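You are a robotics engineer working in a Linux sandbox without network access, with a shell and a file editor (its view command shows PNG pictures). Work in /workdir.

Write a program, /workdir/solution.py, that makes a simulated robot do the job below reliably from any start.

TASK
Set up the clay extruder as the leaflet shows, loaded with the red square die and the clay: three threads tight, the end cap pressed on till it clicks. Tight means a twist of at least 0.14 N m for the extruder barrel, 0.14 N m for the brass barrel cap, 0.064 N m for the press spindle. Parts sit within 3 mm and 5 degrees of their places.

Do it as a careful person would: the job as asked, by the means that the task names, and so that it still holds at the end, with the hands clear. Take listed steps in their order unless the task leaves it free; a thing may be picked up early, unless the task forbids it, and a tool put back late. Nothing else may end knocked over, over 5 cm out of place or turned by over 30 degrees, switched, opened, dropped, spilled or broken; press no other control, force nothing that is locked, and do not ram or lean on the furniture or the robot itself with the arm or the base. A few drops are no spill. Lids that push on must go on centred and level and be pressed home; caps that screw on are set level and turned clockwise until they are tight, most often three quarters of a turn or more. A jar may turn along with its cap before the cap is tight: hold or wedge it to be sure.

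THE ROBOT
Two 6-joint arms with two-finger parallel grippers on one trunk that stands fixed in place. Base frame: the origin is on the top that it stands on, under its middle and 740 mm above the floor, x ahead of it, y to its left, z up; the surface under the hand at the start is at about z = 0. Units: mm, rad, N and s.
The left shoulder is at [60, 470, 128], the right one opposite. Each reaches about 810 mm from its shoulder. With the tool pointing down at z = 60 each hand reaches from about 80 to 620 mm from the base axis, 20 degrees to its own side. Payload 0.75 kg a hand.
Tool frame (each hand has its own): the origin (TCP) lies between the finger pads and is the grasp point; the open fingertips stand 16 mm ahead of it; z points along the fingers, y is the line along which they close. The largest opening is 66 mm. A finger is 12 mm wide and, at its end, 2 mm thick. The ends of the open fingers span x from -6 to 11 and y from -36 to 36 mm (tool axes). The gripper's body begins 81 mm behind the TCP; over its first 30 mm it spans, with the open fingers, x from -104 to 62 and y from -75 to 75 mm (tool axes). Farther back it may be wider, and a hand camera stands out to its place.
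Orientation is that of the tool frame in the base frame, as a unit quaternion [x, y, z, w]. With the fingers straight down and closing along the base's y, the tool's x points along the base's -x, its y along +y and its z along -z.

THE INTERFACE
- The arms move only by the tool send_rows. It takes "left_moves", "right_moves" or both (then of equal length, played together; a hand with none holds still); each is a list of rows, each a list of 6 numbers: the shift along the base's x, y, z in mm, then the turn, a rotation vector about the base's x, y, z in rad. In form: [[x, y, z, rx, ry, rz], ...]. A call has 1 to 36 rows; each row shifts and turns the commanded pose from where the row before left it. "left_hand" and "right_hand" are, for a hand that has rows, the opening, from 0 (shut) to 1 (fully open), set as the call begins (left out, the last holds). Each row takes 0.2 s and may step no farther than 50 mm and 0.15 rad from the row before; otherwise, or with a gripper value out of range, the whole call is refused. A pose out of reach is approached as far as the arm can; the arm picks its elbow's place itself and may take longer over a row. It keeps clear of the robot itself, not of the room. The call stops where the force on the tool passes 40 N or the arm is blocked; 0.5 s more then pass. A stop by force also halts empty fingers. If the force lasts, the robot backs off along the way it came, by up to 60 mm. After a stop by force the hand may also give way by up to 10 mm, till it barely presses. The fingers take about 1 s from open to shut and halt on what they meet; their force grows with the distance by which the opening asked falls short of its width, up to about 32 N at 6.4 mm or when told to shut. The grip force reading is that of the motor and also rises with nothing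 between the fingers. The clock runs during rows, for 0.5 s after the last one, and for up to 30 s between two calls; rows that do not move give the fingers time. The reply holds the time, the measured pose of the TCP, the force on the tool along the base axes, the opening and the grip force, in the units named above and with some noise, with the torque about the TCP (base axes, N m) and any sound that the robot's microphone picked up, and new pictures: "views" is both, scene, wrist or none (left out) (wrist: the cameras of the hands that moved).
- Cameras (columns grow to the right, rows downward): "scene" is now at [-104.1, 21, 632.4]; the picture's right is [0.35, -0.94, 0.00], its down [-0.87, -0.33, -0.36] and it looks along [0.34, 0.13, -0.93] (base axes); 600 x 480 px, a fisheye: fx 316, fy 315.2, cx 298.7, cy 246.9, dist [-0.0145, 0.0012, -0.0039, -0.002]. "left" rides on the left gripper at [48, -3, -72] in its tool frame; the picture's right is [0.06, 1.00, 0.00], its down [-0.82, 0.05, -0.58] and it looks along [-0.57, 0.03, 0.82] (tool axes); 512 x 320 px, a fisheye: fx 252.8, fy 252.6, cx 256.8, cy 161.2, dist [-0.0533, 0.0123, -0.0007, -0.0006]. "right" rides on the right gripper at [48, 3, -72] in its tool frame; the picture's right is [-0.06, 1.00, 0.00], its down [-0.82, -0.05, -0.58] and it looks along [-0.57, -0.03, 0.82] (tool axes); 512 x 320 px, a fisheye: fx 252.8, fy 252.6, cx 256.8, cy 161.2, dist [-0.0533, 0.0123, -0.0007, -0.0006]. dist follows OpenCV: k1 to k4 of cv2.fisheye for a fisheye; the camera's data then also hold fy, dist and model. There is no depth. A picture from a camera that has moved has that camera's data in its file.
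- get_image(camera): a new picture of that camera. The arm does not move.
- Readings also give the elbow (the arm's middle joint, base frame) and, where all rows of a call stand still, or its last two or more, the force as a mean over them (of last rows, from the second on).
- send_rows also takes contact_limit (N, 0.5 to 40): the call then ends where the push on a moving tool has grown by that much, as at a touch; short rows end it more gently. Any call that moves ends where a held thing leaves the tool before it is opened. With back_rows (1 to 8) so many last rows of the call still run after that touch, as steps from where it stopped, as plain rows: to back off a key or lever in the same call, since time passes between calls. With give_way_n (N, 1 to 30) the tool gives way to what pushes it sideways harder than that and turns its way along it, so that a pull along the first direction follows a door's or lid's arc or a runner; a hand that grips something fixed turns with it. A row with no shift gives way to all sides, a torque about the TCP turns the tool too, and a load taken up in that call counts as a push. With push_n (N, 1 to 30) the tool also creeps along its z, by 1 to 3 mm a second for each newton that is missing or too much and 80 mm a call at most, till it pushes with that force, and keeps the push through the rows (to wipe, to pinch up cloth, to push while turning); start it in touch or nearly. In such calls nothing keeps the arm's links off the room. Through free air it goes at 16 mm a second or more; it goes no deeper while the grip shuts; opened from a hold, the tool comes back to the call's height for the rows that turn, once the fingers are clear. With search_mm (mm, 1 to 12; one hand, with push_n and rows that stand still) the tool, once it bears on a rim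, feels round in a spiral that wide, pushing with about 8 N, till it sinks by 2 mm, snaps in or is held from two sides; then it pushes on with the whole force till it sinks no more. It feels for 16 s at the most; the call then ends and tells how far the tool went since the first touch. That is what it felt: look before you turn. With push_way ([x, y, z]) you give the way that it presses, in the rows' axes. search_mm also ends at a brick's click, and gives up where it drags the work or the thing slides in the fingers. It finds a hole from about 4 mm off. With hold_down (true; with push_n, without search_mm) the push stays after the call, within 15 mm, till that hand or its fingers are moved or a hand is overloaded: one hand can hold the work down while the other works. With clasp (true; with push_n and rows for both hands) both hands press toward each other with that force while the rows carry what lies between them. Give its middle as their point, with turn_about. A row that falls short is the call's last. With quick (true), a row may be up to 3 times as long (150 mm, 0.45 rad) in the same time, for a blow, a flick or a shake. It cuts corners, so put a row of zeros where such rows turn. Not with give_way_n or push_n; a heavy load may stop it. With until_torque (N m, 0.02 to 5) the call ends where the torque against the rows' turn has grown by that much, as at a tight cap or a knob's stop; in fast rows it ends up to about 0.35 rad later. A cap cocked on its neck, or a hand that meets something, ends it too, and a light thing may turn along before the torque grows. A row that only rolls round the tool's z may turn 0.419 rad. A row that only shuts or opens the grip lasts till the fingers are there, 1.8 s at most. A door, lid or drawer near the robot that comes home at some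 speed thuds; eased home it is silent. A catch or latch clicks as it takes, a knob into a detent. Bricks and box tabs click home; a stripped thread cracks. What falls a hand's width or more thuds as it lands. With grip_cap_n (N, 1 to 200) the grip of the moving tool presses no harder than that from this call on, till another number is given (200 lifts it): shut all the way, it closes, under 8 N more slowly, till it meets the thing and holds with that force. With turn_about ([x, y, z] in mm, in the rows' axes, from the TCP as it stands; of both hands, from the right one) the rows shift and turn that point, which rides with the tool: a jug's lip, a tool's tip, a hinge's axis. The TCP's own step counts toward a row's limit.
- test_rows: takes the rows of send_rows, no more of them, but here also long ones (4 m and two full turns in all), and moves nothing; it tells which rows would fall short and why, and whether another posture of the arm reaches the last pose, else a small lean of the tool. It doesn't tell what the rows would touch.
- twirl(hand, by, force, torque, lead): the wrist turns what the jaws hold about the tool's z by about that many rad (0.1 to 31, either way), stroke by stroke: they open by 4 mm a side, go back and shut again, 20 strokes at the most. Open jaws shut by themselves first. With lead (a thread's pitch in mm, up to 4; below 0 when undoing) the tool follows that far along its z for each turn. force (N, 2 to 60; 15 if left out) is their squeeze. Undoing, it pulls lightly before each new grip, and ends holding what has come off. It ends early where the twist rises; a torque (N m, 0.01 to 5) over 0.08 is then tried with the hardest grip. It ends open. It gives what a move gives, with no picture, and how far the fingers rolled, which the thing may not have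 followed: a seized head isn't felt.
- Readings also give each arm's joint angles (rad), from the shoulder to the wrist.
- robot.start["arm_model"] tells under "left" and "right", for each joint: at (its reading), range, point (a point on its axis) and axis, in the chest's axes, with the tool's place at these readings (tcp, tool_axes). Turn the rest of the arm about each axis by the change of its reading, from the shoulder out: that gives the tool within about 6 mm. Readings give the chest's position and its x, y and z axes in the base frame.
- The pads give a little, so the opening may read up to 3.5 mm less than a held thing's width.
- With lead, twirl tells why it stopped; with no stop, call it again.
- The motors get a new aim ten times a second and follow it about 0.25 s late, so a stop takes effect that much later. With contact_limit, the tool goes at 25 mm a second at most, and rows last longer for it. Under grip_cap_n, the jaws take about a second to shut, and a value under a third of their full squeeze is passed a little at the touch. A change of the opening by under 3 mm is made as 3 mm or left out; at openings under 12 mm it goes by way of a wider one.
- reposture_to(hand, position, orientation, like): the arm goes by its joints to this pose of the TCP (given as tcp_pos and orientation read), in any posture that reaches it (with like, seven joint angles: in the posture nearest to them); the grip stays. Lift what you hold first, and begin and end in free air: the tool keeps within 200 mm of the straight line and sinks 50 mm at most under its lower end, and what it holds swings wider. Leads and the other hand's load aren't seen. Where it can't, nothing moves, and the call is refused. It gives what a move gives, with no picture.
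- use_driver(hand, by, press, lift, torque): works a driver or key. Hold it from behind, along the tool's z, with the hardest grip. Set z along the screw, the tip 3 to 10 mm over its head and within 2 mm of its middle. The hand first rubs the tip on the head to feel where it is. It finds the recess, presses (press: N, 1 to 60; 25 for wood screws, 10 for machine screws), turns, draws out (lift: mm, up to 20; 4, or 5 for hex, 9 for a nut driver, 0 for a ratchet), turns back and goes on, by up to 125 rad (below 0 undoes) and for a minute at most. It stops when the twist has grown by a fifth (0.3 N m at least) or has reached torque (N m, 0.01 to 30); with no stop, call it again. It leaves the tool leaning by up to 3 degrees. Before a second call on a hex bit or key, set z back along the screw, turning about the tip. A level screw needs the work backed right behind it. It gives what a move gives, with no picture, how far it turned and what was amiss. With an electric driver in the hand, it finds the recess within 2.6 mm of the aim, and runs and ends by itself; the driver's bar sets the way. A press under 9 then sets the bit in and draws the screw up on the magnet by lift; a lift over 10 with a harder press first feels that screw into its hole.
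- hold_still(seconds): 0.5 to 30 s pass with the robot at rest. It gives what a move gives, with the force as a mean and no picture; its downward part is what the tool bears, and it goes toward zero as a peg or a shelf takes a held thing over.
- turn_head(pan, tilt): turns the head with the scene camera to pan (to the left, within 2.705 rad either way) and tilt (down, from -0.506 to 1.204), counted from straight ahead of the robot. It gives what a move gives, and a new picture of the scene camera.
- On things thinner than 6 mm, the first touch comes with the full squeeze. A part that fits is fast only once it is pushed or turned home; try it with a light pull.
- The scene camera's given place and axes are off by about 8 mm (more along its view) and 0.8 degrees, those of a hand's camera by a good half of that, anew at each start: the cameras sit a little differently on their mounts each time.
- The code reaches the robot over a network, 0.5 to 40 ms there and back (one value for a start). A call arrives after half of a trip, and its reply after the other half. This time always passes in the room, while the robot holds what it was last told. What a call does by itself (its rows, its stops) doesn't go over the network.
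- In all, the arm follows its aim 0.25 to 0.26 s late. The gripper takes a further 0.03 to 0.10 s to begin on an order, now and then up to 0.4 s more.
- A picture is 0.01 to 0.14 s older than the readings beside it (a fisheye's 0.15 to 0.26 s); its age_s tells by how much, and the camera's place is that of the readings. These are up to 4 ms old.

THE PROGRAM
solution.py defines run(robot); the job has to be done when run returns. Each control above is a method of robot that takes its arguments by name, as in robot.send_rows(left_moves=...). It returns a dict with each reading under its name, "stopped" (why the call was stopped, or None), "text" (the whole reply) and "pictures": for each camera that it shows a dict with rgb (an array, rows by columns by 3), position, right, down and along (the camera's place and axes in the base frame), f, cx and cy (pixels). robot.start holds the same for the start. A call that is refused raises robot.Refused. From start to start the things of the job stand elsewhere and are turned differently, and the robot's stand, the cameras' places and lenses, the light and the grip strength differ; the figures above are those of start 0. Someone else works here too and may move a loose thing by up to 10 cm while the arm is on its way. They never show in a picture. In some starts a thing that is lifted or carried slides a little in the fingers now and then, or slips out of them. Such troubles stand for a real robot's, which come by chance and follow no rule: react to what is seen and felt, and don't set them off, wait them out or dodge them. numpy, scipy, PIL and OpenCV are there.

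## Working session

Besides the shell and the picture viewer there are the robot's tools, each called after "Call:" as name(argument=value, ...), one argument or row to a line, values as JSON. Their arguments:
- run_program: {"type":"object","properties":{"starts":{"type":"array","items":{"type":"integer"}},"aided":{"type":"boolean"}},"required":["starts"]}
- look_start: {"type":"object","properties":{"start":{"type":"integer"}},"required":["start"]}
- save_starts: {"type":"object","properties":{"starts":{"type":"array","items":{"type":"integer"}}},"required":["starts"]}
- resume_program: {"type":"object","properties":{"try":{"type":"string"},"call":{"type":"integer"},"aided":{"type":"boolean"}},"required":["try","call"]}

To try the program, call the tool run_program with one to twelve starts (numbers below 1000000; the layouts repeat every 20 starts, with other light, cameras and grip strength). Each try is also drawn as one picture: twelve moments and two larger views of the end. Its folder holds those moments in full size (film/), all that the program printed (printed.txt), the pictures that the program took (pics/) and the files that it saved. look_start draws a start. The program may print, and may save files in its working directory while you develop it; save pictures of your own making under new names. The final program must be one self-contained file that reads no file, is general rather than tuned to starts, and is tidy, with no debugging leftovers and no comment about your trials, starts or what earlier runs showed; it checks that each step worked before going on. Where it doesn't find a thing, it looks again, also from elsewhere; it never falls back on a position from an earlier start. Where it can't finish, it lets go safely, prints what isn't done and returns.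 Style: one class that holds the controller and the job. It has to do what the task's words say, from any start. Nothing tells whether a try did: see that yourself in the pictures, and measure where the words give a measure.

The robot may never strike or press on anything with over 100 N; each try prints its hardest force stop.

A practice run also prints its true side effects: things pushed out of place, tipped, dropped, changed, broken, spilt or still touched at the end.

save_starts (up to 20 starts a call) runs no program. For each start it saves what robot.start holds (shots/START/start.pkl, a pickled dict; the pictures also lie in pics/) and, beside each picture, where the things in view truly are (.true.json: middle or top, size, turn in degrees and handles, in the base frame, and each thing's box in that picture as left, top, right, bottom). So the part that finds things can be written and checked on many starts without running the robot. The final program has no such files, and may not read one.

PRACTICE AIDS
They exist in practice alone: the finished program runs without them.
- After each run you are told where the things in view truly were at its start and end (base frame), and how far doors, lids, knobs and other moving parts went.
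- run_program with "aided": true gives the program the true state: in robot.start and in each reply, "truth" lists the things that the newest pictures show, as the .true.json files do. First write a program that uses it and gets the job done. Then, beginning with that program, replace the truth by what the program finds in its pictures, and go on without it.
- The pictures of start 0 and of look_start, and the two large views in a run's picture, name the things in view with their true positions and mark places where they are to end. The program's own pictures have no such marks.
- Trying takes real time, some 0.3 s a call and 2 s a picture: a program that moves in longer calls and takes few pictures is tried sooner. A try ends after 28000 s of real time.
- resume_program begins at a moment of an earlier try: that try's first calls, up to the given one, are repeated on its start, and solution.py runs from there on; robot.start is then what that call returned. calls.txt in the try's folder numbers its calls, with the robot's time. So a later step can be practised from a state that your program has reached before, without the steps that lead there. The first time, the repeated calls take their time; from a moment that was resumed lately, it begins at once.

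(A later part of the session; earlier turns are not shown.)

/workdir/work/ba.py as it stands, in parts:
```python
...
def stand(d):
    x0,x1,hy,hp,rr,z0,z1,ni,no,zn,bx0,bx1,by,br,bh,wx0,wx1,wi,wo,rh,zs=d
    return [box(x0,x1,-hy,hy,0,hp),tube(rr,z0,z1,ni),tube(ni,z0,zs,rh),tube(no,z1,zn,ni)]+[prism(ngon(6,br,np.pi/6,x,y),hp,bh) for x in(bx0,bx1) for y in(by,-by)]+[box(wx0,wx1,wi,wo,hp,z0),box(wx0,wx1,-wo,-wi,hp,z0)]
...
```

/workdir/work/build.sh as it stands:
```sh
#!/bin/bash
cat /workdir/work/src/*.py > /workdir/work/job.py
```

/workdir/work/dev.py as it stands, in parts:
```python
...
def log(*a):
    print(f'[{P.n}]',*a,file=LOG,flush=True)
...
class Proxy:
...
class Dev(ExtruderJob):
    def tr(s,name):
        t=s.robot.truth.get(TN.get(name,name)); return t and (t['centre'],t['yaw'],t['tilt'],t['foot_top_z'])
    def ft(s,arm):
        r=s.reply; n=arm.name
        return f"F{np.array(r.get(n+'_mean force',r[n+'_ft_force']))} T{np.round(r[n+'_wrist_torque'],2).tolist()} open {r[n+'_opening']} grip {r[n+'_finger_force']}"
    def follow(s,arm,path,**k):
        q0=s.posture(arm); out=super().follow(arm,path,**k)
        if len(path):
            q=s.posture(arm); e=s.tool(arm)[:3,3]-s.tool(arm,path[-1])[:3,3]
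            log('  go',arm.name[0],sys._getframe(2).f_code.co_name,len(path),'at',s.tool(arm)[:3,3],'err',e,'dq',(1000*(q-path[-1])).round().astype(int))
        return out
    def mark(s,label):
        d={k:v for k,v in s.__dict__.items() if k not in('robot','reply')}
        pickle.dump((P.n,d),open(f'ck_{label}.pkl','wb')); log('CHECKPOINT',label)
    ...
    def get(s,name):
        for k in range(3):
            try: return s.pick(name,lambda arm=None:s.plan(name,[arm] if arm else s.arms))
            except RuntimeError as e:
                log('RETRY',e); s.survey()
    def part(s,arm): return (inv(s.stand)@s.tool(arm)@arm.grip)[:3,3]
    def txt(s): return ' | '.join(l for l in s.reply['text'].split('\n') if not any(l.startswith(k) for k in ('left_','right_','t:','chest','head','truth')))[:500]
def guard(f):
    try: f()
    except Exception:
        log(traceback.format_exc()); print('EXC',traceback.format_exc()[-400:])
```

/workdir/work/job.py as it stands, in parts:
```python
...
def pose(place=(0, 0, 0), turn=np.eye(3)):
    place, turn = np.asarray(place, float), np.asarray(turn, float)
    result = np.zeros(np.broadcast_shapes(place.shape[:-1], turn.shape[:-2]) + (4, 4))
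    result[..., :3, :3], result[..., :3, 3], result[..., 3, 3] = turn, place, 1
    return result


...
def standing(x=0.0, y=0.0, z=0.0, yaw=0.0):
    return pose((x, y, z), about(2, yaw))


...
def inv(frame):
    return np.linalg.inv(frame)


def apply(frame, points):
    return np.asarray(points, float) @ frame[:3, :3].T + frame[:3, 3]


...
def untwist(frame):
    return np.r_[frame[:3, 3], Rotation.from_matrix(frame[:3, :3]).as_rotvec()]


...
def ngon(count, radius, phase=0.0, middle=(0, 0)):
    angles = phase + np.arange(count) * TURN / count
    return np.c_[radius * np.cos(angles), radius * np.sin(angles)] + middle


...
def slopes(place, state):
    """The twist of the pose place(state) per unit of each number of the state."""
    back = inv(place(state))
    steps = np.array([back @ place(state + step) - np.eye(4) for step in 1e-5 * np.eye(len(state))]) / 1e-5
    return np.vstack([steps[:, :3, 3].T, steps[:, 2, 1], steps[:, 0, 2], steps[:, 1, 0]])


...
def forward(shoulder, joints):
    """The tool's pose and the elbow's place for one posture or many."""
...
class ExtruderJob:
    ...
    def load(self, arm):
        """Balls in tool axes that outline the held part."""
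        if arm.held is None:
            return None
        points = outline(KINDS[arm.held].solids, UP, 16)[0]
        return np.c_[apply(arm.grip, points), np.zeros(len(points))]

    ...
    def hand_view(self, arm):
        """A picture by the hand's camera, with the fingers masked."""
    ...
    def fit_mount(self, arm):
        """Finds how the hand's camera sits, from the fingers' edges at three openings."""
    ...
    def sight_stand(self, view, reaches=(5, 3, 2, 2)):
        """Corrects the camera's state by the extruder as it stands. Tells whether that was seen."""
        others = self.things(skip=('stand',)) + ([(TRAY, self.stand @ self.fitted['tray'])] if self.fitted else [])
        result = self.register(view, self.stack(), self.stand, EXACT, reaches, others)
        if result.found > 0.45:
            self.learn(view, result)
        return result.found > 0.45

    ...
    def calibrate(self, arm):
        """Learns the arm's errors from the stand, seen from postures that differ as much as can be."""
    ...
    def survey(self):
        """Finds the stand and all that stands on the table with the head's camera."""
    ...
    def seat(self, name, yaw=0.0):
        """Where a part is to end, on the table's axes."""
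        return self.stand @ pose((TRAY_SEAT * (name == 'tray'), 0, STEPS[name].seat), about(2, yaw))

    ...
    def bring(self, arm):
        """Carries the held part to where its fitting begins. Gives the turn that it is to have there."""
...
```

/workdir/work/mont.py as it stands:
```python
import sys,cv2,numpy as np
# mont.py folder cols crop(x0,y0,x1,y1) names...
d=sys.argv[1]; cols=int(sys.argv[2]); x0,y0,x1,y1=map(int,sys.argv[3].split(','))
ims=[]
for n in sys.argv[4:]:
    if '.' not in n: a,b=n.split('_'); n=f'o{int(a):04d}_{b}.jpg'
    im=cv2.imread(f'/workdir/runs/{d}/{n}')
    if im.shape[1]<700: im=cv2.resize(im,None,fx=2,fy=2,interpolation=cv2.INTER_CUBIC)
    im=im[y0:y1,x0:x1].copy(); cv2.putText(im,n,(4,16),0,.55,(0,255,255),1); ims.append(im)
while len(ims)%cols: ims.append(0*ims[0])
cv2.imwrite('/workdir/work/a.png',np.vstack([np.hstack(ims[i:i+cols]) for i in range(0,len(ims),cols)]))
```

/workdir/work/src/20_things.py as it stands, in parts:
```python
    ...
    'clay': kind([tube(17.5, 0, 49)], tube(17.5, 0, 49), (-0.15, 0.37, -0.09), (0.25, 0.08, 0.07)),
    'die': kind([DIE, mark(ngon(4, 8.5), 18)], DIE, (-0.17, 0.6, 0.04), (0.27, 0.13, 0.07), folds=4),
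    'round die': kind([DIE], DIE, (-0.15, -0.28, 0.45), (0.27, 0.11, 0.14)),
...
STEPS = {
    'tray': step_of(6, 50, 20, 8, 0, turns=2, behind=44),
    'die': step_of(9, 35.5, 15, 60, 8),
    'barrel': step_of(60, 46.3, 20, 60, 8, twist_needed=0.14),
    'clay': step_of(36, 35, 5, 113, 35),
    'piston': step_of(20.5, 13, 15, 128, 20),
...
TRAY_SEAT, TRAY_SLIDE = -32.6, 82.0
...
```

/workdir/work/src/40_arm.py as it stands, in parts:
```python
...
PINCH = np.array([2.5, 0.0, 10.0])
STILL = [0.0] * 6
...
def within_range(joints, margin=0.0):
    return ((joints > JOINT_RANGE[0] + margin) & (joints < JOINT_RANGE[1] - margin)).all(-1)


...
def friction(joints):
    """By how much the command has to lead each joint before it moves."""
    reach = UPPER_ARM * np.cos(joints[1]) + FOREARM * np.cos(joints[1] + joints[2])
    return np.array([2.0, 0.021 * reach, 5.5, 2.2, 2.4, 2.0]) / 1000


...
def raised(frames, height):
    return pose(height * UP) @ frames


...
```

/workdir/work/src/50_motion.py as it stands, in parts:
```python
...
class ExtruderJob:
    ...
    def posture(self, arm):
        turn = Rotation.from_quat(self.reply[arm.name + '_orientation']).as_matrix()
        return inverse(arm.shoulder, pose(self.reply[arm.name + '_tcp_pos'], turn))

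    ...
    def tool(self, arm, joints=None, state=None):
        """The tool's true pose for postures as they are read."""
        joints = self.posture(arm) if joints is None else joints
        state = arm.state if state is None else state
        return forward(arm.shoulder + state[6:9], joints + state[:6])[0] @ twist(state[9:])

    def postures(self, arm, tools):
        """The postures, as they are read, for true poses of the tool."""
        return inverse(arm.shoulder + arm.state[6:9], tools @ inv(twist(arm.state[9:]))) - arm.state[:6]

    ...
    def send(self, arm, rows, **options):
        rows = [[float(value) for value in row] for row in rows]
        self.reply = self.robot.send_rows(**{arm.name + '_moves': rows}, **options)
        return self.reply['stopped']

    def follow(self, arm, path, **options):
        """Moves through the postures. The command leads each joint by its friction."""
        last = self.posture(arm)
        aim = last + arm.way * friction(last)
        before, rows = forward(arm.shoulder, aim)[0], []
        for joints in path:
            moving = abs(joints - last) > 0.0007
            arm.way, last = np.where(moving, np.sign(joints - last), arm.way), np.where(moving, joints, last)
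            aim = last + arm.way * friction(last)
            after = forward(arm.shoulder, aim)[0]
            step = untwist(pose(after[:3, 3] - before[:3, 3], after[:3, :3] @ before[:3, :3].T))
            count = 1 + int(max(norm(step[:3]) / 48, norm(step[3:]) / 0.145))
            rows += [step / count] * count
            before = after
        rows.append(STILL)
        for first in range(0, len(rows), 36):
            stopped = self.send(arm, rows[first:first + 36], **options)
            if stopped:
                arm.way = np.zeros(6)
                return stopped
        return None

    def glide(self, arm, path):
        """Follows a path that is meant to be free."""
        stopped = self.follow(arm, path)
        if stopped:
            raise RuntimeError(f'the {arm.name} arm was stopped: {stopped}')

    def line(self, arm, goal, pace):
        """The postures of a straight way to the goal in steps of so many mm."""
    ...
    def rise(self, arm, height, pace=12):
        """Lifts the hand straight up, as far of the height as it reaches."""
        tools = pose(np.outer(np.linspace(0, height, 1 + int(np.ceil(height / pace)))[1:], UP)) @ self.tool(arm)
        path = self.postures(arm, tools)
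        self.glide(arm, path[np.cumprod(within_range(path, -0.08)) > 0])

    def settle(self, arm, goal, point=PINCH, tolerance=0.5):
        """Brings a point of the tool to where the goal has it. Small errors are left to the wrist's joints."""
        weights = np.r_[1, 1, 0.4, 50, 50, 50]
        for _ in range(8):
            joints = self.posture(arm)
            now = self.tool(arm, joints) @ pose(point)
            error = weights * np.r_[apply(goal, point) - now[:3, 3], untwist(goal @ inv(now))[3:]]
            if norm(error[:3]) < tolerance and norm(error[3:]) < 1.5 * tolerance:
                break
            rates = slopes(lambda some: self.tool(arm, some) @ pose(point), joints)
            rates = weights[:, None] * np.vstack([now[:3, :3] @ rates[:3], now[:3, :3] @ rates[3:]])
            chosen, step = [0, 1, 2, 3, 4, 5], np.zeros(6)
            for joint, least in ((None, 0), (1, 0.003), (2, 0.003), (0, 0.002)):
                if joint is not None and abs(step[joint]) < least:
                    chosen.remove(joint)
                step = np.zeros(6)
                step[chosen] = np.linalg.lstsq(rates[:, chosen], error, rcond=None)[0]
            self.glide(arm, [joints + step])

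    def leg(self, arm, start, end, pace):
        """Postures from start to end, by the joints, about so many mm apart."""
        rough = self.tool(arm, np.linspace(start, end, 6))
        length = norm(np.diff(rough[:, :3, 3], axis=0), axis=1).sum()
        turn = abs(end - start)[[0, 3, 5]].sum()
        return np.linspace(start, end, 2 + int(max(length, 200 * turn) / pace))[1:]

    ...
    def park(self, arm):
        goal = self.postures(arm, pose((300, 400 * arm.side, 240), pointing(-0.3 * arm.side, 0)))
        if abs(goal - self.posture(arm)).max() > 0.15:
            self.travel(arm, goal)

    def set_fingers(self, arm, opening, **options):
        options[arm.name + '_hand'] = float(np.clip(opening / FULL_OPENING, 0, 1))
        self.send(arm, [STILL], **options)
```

```bash
cd /workdir; cut -c1-250 runs/013_start6/log.txt | tail -32 | grep -v "^right_\|^left_[tofw]" ; cat > work/lag.py <<'E'
import sys,pickle; sys.path.insert(0,'/workdir/work')
from job import *
np.set_printoptions(precision=2,suppress=True,linewidth=200)
D=pickle.load(open(sys.argv[1],'rb'))
for d in D:
    f=lambda q:forward(d['sh'],q)[0]; R=f(d['q'])[:3,:3]; J=slopes(f,d['q']); J=np.vstack([R@J[:3]/1000,R@J[3:]])
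    d['tau']=J.T@np.r_[d['F'],d['T']]; d['taum']=J.T@np.r_[d['M'],d['T']]; d['lag']=1000*(d['cmd']-d['q'])
for i,d in enumerate(D[:32]): print(d['k'],(1000*(d['cmd']-D[i-1]['cmd'])).round().astype(int),d['lag'].round(1),d['tau'])
L=np.array([d['lag'] for d in D])
for key in ('tau','taum'):
  T=np.array([d[key] for d in D])
  for j in range(6):
    c=np.polyfit(T[:,j],L[:,j],1); print(key,j,c,np.std(L[:,j]-np.polyval(c,T[:,j])).round(2),np.std(L[:,j]).round(2))
E
python3 work/lag.py runs/013_start6/D.pkl
```

```text
[1]   go r travel 11 at [ 299.3 -401.4  243.1] err [-0.7 -1.4  3.1] dq [-13   3   8  10  12 -11]
[2] 
[15] 
[32] 
[47] 
[63]   go l travel 16 at [302.3 397.9 250. ] err [ 2.3 -2.1 10. ] dq [-15  -1  34  12  19 -17]
[64] 
[78] 
[95] 
[110] 
[127]   go r travel 16 at [ 298.  -397.5  240.4] err [-2.   2.5  0.4] dq [ 8 -2  3  5 10  9]
[127] t: 223.6
left_joint angles: [0.298, -0.368, 0.0, 1.869, -0.014, 1.625, 0.002]
left_elbow: [10.0, 485.0, 429.2]
right joints allow a turn about the tool's z of: [2.967, -2.967]
chest position: [-0.1, 0.1, 128.0]
chest axes: [[1.0, 0.0, 0.0], [0.0, 1.0, 0.0], [0.0, 0.0, 1.0]]
head pan, tilt: [0.063, 0.993]
0 [-2111   -62   -17  -143    80   248] [-0.8  6.4  0.3 -2.2 -6.   6.7] [ 0.09  0.73  0.36  0.01  0.11 -0.01]
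1 [-40 -20  40   8 -40  -3] [-3.7  8.8 10.   4.3 -6.4 -2.8] [ 0.62 -0.45 -1.41  0.2   1.04  0.01]
2 [-40   0  -3  -8 -40  -3] [-2.9 10.3  7.1 -2.9  2.8 -0.1] [ 0.09  0.31  0.53  0.11 -0.23  0.04]
3 [  8  -8   0  40 -20 -40] [ 1.1  6.8  9.6  2.2 -2.7 -4.2] [ 0.31  0.18 -0.53  0.07  0.58 -0.  ]
4 [-20   0  -3  40   8  -8] [-2.6  9.3  4.2  3.7  2.9  0.8] [-0.17  0.09  0.   -0.11  0.01  0.01]
5 [ -3 -20 -20  40  -8   0] [-3.5  1.9  5.6  7.3 -1.2 -0.6] [ 0.35  0.63  0.57  0.15 -0.08  0.03]
6 [  8  20  20 -40  -3  -8] [ 2.1 22.8  9.2 -3.1 -6.  -0.2] [-0.06 -0.27 -0.26 -0.01  0.13 -0.01]
7 [ 20  -8 -40  20   0   0] [ 2.8 13.2  9.6  1.9  5.2 -2.7] [ 0.07  0.55  0.73  0.09 -0.38  0.02]
8 [40  0 -8 40  3  0] [ 2.4 13.4  4.7  1.8 -1.6 -0.5] [ 0.17 -0.29  0.01  0.01 -0.21 -0.03]
11 [40  0  0  8  3 40] [ 1.8 12.8  9.9  4.   2.6  5. ] [ 0.03 -0.05  0.38  0.01 -0.31 -0.  ]
14 [  0  -3  20   3   0 -20] [ 1.8 10.5 15.   4.6 -0.  -2.3] [ 0.33 -0.27 -1.22  0.02  0.87  0.  ]
15 [20 -3  8 -8 20  0] [ 0.4  8.1 15.4  4.3  2.1 -1.8] [ 0.14 -0.22 -0.99  0.04  0.69 -0.01]
0 [-101    5  366  -84   35  -98] [ 1.5 18.2  9.  -2.8 -2.8 -2. ] [-0.24 -0.6  -1.17 -0.08  0.87  0.04]
1 [-40   0 -20 -40   0   3] [ 1.4 17.6 -0.5 -9.  -4.   4.6] [-0.27  0.7   0.78 -0.05 -0.49  0.01]
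2 [-40 -20   0 -20  20   0] [-2.1  7.   5.6 -3.1 -1.3 -1.1] [ 0.01  0.13 -0.19  0.03  0.24  0.03]
3 [-8 -8 -3 -8 -8 40] [-2.1  5.5  6.7 -3.3 -3.6  3.6] [ 0.04  0.56 -0.3   0.06  0.63  0.  ]
4 [ 8  3  0  0  0 -3] [ 3.9 10.5  5.9 -3.2 -5.3 -1.4] [ 0.08 -0.49 -0.6  -0.01  0.39  0.01]
5 [-40  -8   0 -40  40 -20] [-1.   9.3  4.3 -4.5 -5.1 -3. ] [ 0.62 -0.45 -1.32  0.28  1.07  0.03]
6 [-3 40 40 20  3  8] [-2.4 39.2  7.9 -1.4 -6.3  2.1] [ 0.04 -0.34  0.29 -0.05 -0.46 -0.03]
7 [  3   0 -40  -8   3 -20] [ 0.4 35.3 -1.7 -5.6 -4.5 -0. ] [-0.07  0.54  2.07  0.01 -1.81  0.02]
8 [40  0  0 40  8  8] [ 2.2 32.3  5.3  0.7  2.5  5.6] [ 0.38  0.35  1.22  0.14 -1.12 -0.  ]
9 [ 40 -20  20   0  40  -3] [ 0.6 12.6  2.  -1.7 -6.5 -3.1] [ 0.02 -0.78 -1.55 -0.04  1.12  0.01]
10 [ 40 -40   0  20  40 -20] [-1.   9.2  3.3  3.5 -2.  -5.6] [ 0.48  0.28 -0.48  0.12  0.62  0.02]
11 [ 20  40  40  -3   0 -40] [  4.5  41.6  -5.5  -1.3 -11.2  -1.4] [ 0.12 -1.21 -0.65  0.03 -0.04  0.03]
12 [20  3  3 -3 20  8] [ 4.1 32.   8.8 -3.  -0.8  0.6] [-0.51 -0.64  0.21 -0.23 -0.67 -0.  ]
13 [-20  -3  -8 -20  40   8] [-1.9 27.7  4.1 -1.8  2.6  2.3] [ 0.17  0.9   1.45  0.1  -1.09 -0.  ]
14 [20 -3 -8 40 -3 -3] [ 2.9 24.7  7.5  3.   0.5 -2.3] [ 0.12  0.68  1.54  0.03 -1.25  0.01]
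15 [-20  20  -8   3 -40  20] [-2.6 32.2  9.   0.3 -5.1 -0.9] [ 0.24 -0.29  0.39  0.04 -0.6  -0.03]
0 [ -212   705 -1305   -40  -357   639] [-0.7 18.7  0.7 -4.5 -1.8  9.5] [ 0.12 -0.05  0.86  0.08 -0.51 -0.02]
1 [ -3 -40   0  20   0  20] [-3.7 -0.4  1.   6.2 -3.2 -2.6] [-0.33  0.39  0.57 -0.22 -0.02  0.  ]
4 [-40   0  20  -8 -20   0] [ 0.9  4.2 13.8 -2.  -2.7  2.4] [ 0.29 -0.21 -1.01  0.15  0.6   0.  ]
5 [  0   0   8   0 -20   0] [ 1.7  5.7 10.7 -3.3 -9.   6.6] [ 0.15 -0.31 -0.8   0.03  0.45 -0.01]
tau 0 [-2.21  0.44] 2.7 2.76
tau 1 [-4.43 14.96] 9.12 9.36
tau 2 [-2.64  7.13] 5.08 5.61
tau 3 [-7.58 -0.16] 3.34 3.45
tau 4 [-1.8  -0.95] 3.53 3.74
tau 5 [-25.08   0.42] 3.4 3.44
taum 0 [-6.48  0.4 ] 2.66 2.76
taum 1 [-6.42 14.74] 8.91 9.36
taum 2 [-2.97  7.07] 4.93 5.61
taum 3 [-20.55  -0.25] 3.24 3.45
taum 4 [-1.93 -0.94] 3.5 3.74
taum 5 [-25.08   0.42] 3.4 3.44
```

```bash
cd /workdir; grep -E "^\[(6[4-9]|7[0-5])\]   go" runs/011_start0/log.txt | sed 's/.*dq/dq/' | cut -c1-150; python3 work/mont.py 012_start0 2 200,0,860,560 102_1 113_2 154_1 154_2
```

```text
dq [-1.3  2.7 -4.8  3.8 -5.6 -4. ] bias [  1.3  12.4 -15.6 -12.7 -19.2  11.5] [-1.19, 0.67, -0.96, 0.0, 1.29, -1.23]
dq [-5.2 -0.4 -0.9  1.1  0.4  9.9] bias [  6.5  12.8 -14.7 -13.8 -19.6   1.5] [-1.18, 0.65, -0.93, 0.03, 1.3, -1.23]
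dq [-0.3 -2.5  3.7  0.  -5.1  1. ] bias [  6.8  15.4 -18.4 -13.8 -14.5   0.5] [-1.18, 0.65, -0.93, 0.03, 1.3, -1.24]
dq [-0.1 -1.7  2.8 -0.1 -5.9  3.2] bias [  6.9  17.1 -21.2 -13.7  -8.6  -2.7] [-1.18, 0.65, -0.92, 0.03, 1.3, -1.24]
dq [-0.  -3.7  4.6  0.4  8.7 25.4] bias [  6.9  20.8 -25.8 -14.4 -17.4 -28.1] [-1.18, 0.65, -0.92, 0.03, 1.31, -1.22]
dq [-0.1 -2.1  1.4 -0.1  0.9 15.3] bias [  7.   22.8 -27.2 -14.  -18.3 -40. ] [-1.18, 0.65, -0.93, 0.03, 1.3, -1.23]
dq [ -9.7   2.9   3.1  -5.6   5.3 -21.4] bias [ 16.7  19.9 -30.3  -8.5 -23.6 -18.6] [-1.17, 0.64, -0.89, 0.01, 1.34, -1.24]
dq [-3.  -7.5  7.4 -5.   2.6  9.7] bias [ 19.7  27.4 -37.7  -3.4 -26.2 -28.3] [-1.18, 0.64, -0.9, 0.07, 1.31, -1.26]
```

View /workdir/work/a.png

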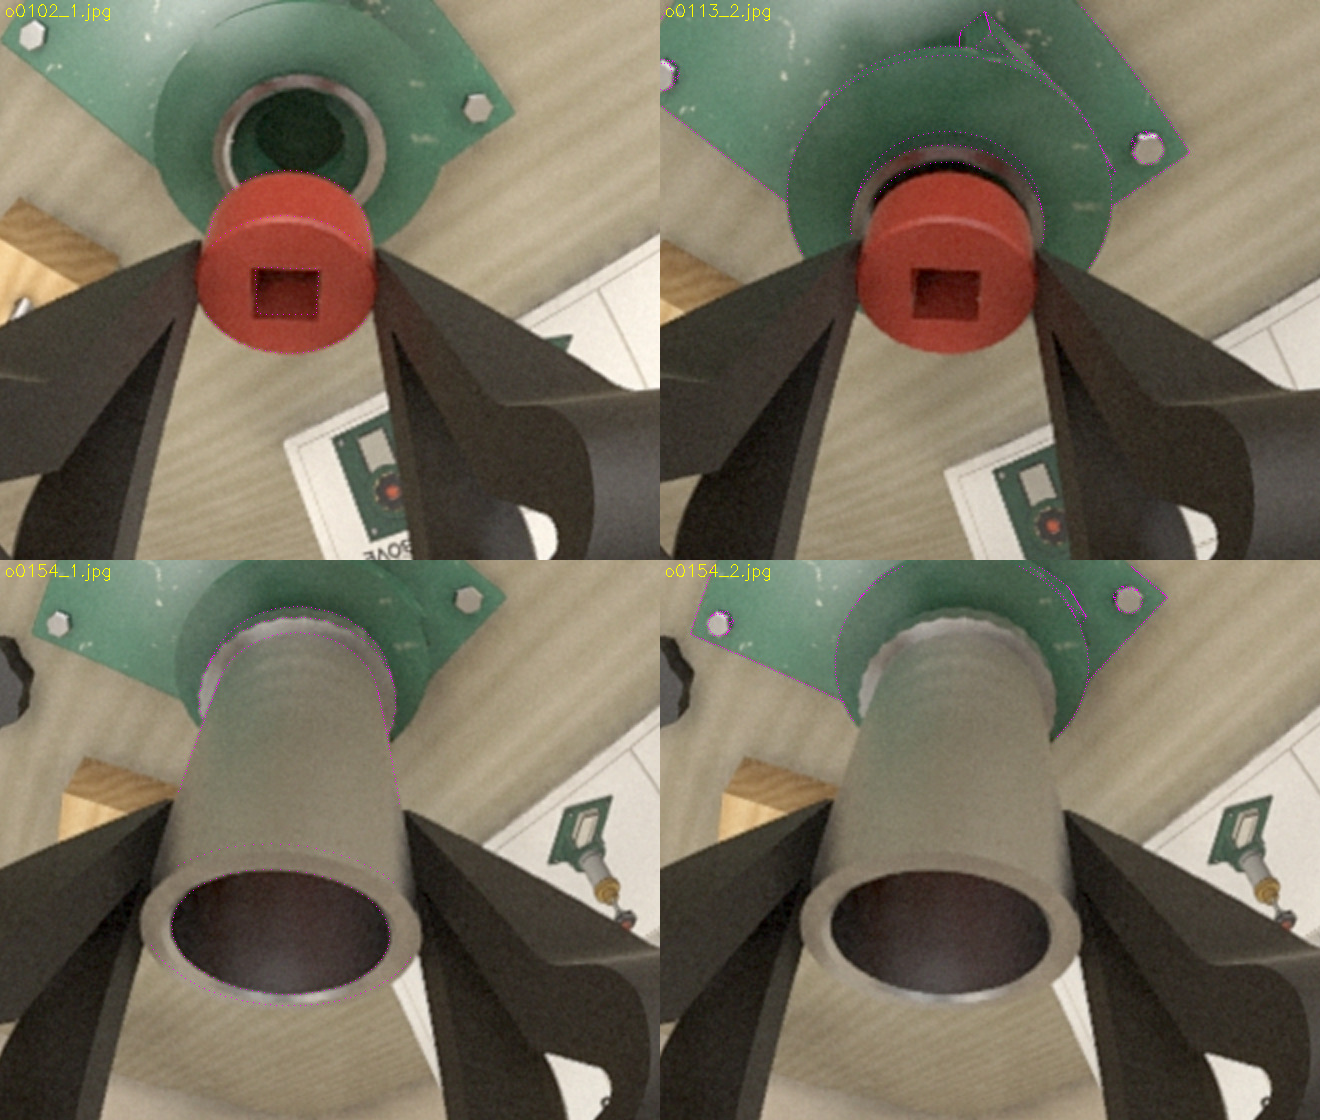

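```bash
cd /workdir/work/src
python3 - <<'E'
s=open('50_motion.py').read()
a=s.index("    def settle("); b=s.index("    def leg(")
s=s[:a]+'''    def settle(self, arm, goal, point=PINCH, tolerance=0.6):
        """Brings a point of the tool over its place at the goal. The last millimetres are left to the wrist."""
        for _ in range(9):
            joints = self.posture(arm)
            now = self.tool(arm, joints) @ pose(point)
            miss, lean = apply(goal, point) - now[:3, 3], untwist(goal @ inv(now))[3:]
            if norm(miss[:2]) > 2.2 or abs(miss[2]) > 2 or norm(lean) > 0.02:
                step = self.postures(arm, goal) - joints
                step[abs(step) < 0.002] = 0
            elif norm(miss[:2]) > tolerance:
                rates = now[:2, :3] @ slopes(lambda some: self.tool(arm, some) @ pose(point), joints)[:3, 3:5]
                step = np.r_[0, 0, 0, np.linalg.solve(rates, miss[:2]), 0]
            else:
                break
            self.glide(arm, [joints + step], ease=3)

'''+s[b:]
s=s.replace("def follow(self, arm, path, **options):","def follow(self, arm, path, ease=1, **options):").replace("count = 1 + int(max(norm(step[:3]) / 48","count = ease + int(max(norm(step[:3]) / 48")
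s=s.replace("def glide(self, arm, path):","def glide(self, arm, path, ease=1):").replace("stopped = self.follow(arm, path)","stopped = self.follow(arm, path, ease)")
open('50_motion.py','w').write(s)
s=open('40_arm.py').read()
s=s.replace("np.array([2.0, 0.021 * reach, 5.5, 2.2, 2.4, 2.0])","np.array([1.8, 0.02 * reach, 4.0, 2.2, 2.2, 2.0])")
open('40_arm.py','w').write(s)
s=open('20_things.py').read()
s=s.replace("mark(ngon(4, 8.5), 18)","mark(ngon(4, 9), 18)")
open('20_things.py','w').write(s)
s=open('../dev.py').read()
s=s.replace("""    def follow(s,arm,path,**k):
        q0=s.posture(arm); out=super().follow(arm,path,**k)""","""    def follow(s,arm,path,*a,**k):
        q0=s.posture(arm); out=super().follow(arm,path,*a,**k)""")
s=s.replace("    def part(s,arm)","""    def seatit(s,arm,name,yaw,over=5,touch=None):
        st=STEPS[name]; g=inv(arm.grip); S=s.seat(name,yaw)
        goal=raised(S,st.depth+2)@g
        s.glide(arm,s.line(arm,goal,2)); s.settle(arm,goal,arm.grip[:3,3],.5); log('over',s.part(arm),s.ft(arm))
        s.follow(arm,s.line(arm,raised(S,(0 if touch is None else touch)-over)@g,1.5)); s.send(arm,[STILL]*2,views='wrist'); log('down',s.part(arm),s.ft(arm),s.tr(name))
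    def drop(s,arm,name,yaw=0):
        s.set_fingers(arm,STEPS[name].width+14); arm.held=None; s.fitted[name]=standing(0,0,STEPS[name].seat,yaw); s.rise(arm,50); s.sight_stand(s.hand_view(arm)); log('left',name,s.tr(name))
    def spin(s,arm,angle,pace=.05,dz=0,**k):
        T=s.tool(arm); n=1+int(abs(angle)/pace)
        path=s.postures(arm,np.array([s.stand@standing(z=dz*(i+1)/n,yaw=angle*(i+1)/n)@inv(s.stand)@T for i in range(n)]))
        assert within_range(path,-.1).all(),path[-1]
        return s.follow(arm,path,**k)
    def part(s,arm)""")
open('../dev.py','w').write(s)
E
../build.sh
cat > /workdir/solution.py <<'E'
import sys; sys.path.insert(0,'/workdir/work')
from dev import *
def run(robot):
    j=Dev(Proxy(robot))
    def go():
        j.survey()
        for a in j.arms: j.fit_mount(a); j.calibrate(a); j.park(a)
        j.fitted['tray']=standing(TRAY_SEAT,0,8)
        name='die'; arm=j.get(name); yaw=j.bring(arm); j.seatit(arm,name,yaw); j.drop(arm,name,yaw)
        name='barrel'; j.park(arm); arm=j.get(name); yaw=j.bring(arm); j.seatit(arm,name,yaw,touch=6); j.mark('barrel')
        for stroke in range(6):
            for k in range(4):
                j.spin(arm,-.3,views='wrist'); log('turn',j.part(arm),j.ft(arm),j.tr(name))
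                if abs(j.reply[arm.name+'_wrist_torque'][2])>.3: return
            j.set_fingers(arm,66); j.spin(arm,1.2,.12); j.set_fingers(arm,0)
    guard(go)
E
cat > /workdir/work/lg <<'E'
#!/bin/bash
# lg [grep -v pattern] : newest log
d=$(ls -dt /workdir/runs/*/ | head -1); echo $d; grep -vE "${1:-xxxx}" $d/log.txt | cut -c1-${2:-220}
E
chmod +x /workdir/work/lg
```

```text
(no output)
```

Call:
run_program(
  starts=[6],
  aided=true,
)

```text
start 6: the program ran to its end; ended at 152 s after 84 calls; force stops 0; side effects: none; picture: runs/014_start6/film.png
truly, at the start (base frame, mm): catch tray middle [339.0, 213.0, 9.0], turned 167.0 degrees; square die middle [193.0, 384.0, 9.0], turned 63.0 degrees; terracotta clay roll middle [237.0, 296.0, 25.0], turned -158.0 degrees; piston middle [95.0, -214.0, 16.0], turned -163.0 degrees; hand wheel middle [199.0, -371.0, 7.0], turned 172.0 degrees; extruder barrel middle [400.0, 18.0, 44.0], turned -86.0 degrees; brass barrel cap middle [235.0, 105.0, 18.0], turned -162.0 degrees; press spindle middle [237.0, -160.0, 51.0], turned -93.0 degrees; end cap middle [230.0, -242.0, 8.0], turned -150.0 degrees; spindle block middle [237.0, -160.0, 16.0], turned -93.0 degrees; leaflet middle [554.0, 16.0, 133.0], turned -92.0 degrees; round die middle [150.0, 180.0, 9.0], turned -90.0 degrees; triangle die middle [150.0, 320.0, 9.0], turned -90.0 degrees
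truly, at the end (base frame, mm): catch tray middle [339.0, 213.0, 9.0], turned 167.0 degrees; square die middle [250.0, -19.0, 69.0], turned 8.0 degrees; terracotta clay roll middle [237.0, 296.0, 25.0], turned -158.0 degrees; piston middle [95.0, -214.0, 16.0], turned -163.0 degrees; hand wheel middle [199.0, -371.0, 7.0], turned 172.0 degrees; extruder barrel middle [400.0, 18.0, 44.0], turned -86.0 degrees; brass barrel cap middle [235.0, 105.0, 18.0], turned -162.0 degrees; press spindle middle [237.0, -160.0, 51.0], turned -93.0 degrees; end cap middle [230.0, -242.0, 8.0], turned -150.0 degrees; triangle die middle [150.0, 320.0, 9.0], turned -90.0 degrees; spindle block middle [237.0, -160.0, 16.0], turned -93.0 degrees; round die middle [150.0, 180.0, 9.0], turned -90.0 degrees; celadon glaze jar middle [610.0, 480.0, 43.0], turned -110.0 degrees
EXC                  ~~~~~~^^
  File "/workdir/work/dev.py", line 78, in <lambda>
    try: return s.pick(name,lambda arm=None:s.plan(name,[arm] if arm else s.arms))
                                            ~~~~~~^^^^^^^^^^^^^^^^^^^^^^^^^^^^^^^
  File "/workdir/work/job.py", line 1013, in plan
    where = self.places[name] if where is None else where
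            ~~~~~~~~~~~^^^^^^
KeyError: 'barrel'
```

```bash
cd /workdir; work/lg " fit |travel|go . (go|run|<lambda>|guard)"
```

```text
/workdir/runs/014_start6/
[46]   go l settle 1 at [197.5 379.4  44.6] err [-1.5  0.6 -0.8] dq [ 1 -2 -2 -3  3  5]
[47]   go l settle 1 at [199.5 379.   44.2] err [ 0.5  0.2 -0.4] dq [ -4  -8   4   7   2 -11]
[48]   go l pick 3 at [200.3 378.3  29.5] err [ 1.3 -0.5  1.6] dq [ 2 10  0 -1 -2  2]
[49]   go l settle 1 at [198.6 378.3  26. ] err [-0.3 -0.5 -0.4] dq [-1 -3  0 -3 -1  5]
[51]   go l rise 5 at [197.  378.7  49.1] err [-1.2  0.3 -0.8] dq [-2  0 -3  0  0  3]
[55]   go l bring 4 at [251.7 -29.2 105.8] err [ 1.7 -2.1  4.2] dq [ 1 -2 18  0  7  2]
[57]   go l settle 1 at [250.3 -27.5  98. ] err [ 0.3 -0.3 -2. ] dq [ 0 -4  0  0 -3  4]
[58]   go l settle 1 at [249.3 -26.1  97.5] err [-0.7  1.1 -0.5] dq [ 0 -2  1 -1  8 -1]
[59]   go l settle 1 at [249.7 -27.   97.9] err [-0.5  0.3 -2.4] dq [ 0 -4 -1 -2  1  2]
[60]   go l settle 1 at [250.3 -28.   98.4] err [ 0.6 -0.9 -1.5] dq [ 0 -3  1  1 -5 -2]
[61]   go l settle 1 at [250.1 -25.8  98.3] err [ 0.1  1.4 -0.1] dq [ 0  0 -1  4  6 -1]
[62]   go l settle 1 at [249.2 -27.   98.7] err [-0.8  0.2  0.4] dq [ 0  3 -4 -3 -1  0]
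[63]   go l settle 1 at [250.  -28.2  99.1] err [ 0.  -1.   0.5] dq [ 0  0  2 -3 -2  0]
[64]   go l settle 1 at [250.2 -26.6  99.5] err [0.2 0.6 0.4] dq [ 0 -1  2  1  5  0]
[65]   go l settle 1 at [250.2 -26.7  99.9] err [0.2 0.5 0.4] dq [0 0 2 2 4 0]
[67]   go l settle 1 at [249.5 -28.9 100.4] err [-0.5 -1.8  0.4] dq [  0   2  -2  -5 -10  -1]
[68]   go l settle 1 at [249.7 -27.  100.6] err [-0.3  0.1  0.2] dq [0 0 1 0 2 0]
[69]   go l seatit 3 at [251.5 -26.9  97.8] err [1.5 0.3 1.8] dq [ 0  5 -4  7 -5 -2]
[70]   go l settle 1 at [249.2 -26.1  95.1] err [-0.7  0.9 -2.6] dq [ 0 -6  2 -3  7  1]
[71]   go l settle 1 at [249.8 -28.   95.1] err [-0.2 -0.8  0. ] dq [ 0  1 -1 -1 -5 -1]
[72]   go l settle 1 at [249.6 -25.9  94.9] err [-0.4  1.2 -0.2] dq [ 0  0 -1  0  5  0]
[73]   go l settle 1 at [250.2 -27.7  93.9] err [ 0.2 -0.6 -1. ] dq [-1 -2  0  2 -4 -1]
[74]   go l settle 1 at [250.2 -27.8  96.7] err [ 0.2 -0.7  1.4] dq [0 1 3 0 0 0]
[75]   go l settle 1 at [250.3 -27.8  96.7] err [ 0.3 -0.6 -0. ] dq [ 0  0  0  0 -3  0]
[76]   go l settle 1 at [250.3 -27.7  96.6] err [ 0.3 -0.5 -0.1] dq [ 0  0 -1  1 -4  0]
[77]   go l settle 1 at [249.6 -25.8  96.5] err [-0.4  1.4 -0.1] dq [ 0 -1  1  0  8  0]
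[78]   go l settle 1 at [249.5 -26.3  96.6] err [-0.5  0.9  0.1] dq [-1 -2  4  1  9  0]
[78] over [-0.5  1.1 70.6] F[-1.2  4.5 -0.6] T[0.05, 0.06, 0.03] open 35.0 grip 15.4
[80] down [ 0.2  0.3 61. ] F[-1.4  4.5 11.6] T[0.22, 0.02, -0.03] open 34.8 grip 15.1 ([250.0, -20.0, 72.0], 9.0, 10, [60.0, 84.0])
[82]   go l rise 5 at [250.4 -28.8 129.4] err [-0.2 -0.2 -5.6] dq [ -1 -14   6   0   6   2]
[83] left die ([250.0, -19.0, 69.0], 8.0, 0, [60.0, 78.0])
[84] Traceback (most recent call last):
  File "/workdir/work/dev.py", line 96, in guard
    try: f()
         ~^^
  File "solution.py", line 10, in go
    name='barrel'; j.park(arm); arm=j.get(name); yaw=j.bring(arm); j.seatit(arm,name,yaw,touch=6); j.mark('barrel')
                                    ~~~~~^^^^^^
  File "/workdir/work/dev.py", line 78, in get
    try: return s.pick(name,lambda arm=None:s.plan(name,[arm] if arm else s.arms))
                ~~~~~~^^^^^^^^^^^^^^^^^^^^^^^^^^^^^^^^^^^^^^^^^^^^^^^^^^^^^^^^^^^^
  File "/workdir/work/job.py", line 1060, in pick
    step, plan = STEPS[name], choose()
                              ~~~~~~^^
  File "/workdir/work/dev.py", line 78, in <lambda>
    try: return s.pick(name,lambda arm=None:s.plan(name,[arm] if arm else s.arms))
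                                            ~~~~~~^^^^^^^^^^^^^^^^^^^^^^^^^^^^^^^
  File "/workdir/work/job.py", line 1013, in plan
    where = self.places[name] if where is None else where
            ~~~~~~~~~~~^^^^^^
KeyError: 'barrel'
```

```bash
cd /workdir; ls work work/src; wc -l work/src/*.py work/dev.py solution.py
```

```text
work:
V.pkl
V2.pkl
V3.pkl
__pycache__
a.png
b.png
ba.py
ba2.py
build.sh
cam.py
col.py
core.py
dev.py
fing.py
fing2.py
fr.py
job.py
kin.py
kin2.py
lag.py
lf.py
lg
lib0.py
m.py
m2.py
m3.py
mont.py
mounts.pkl
sc0.png
sc1.png
sc2.png
sc3.png
sc4.png
src
stand.py
t_survey.py
truth.json

work/src:
00_geometry.py
10_shapes.py
20_things.py
30_vision.py
40_arm.py
50_motion.py
60_seeing.py
70_handling.py
   75 work/src/00_geometry.py
  127 work/src/10_shapes.py
   73 work/src/20_things.py
  194 work/src/30_vision.py
  111 work/src/40_arm.py
  212 work/src/50_motion.py
  166 work/src/60_seeing.py
  160 work/src/70_handling.py
   98 work/dev.py
   16 solution.py
 1232 total
```

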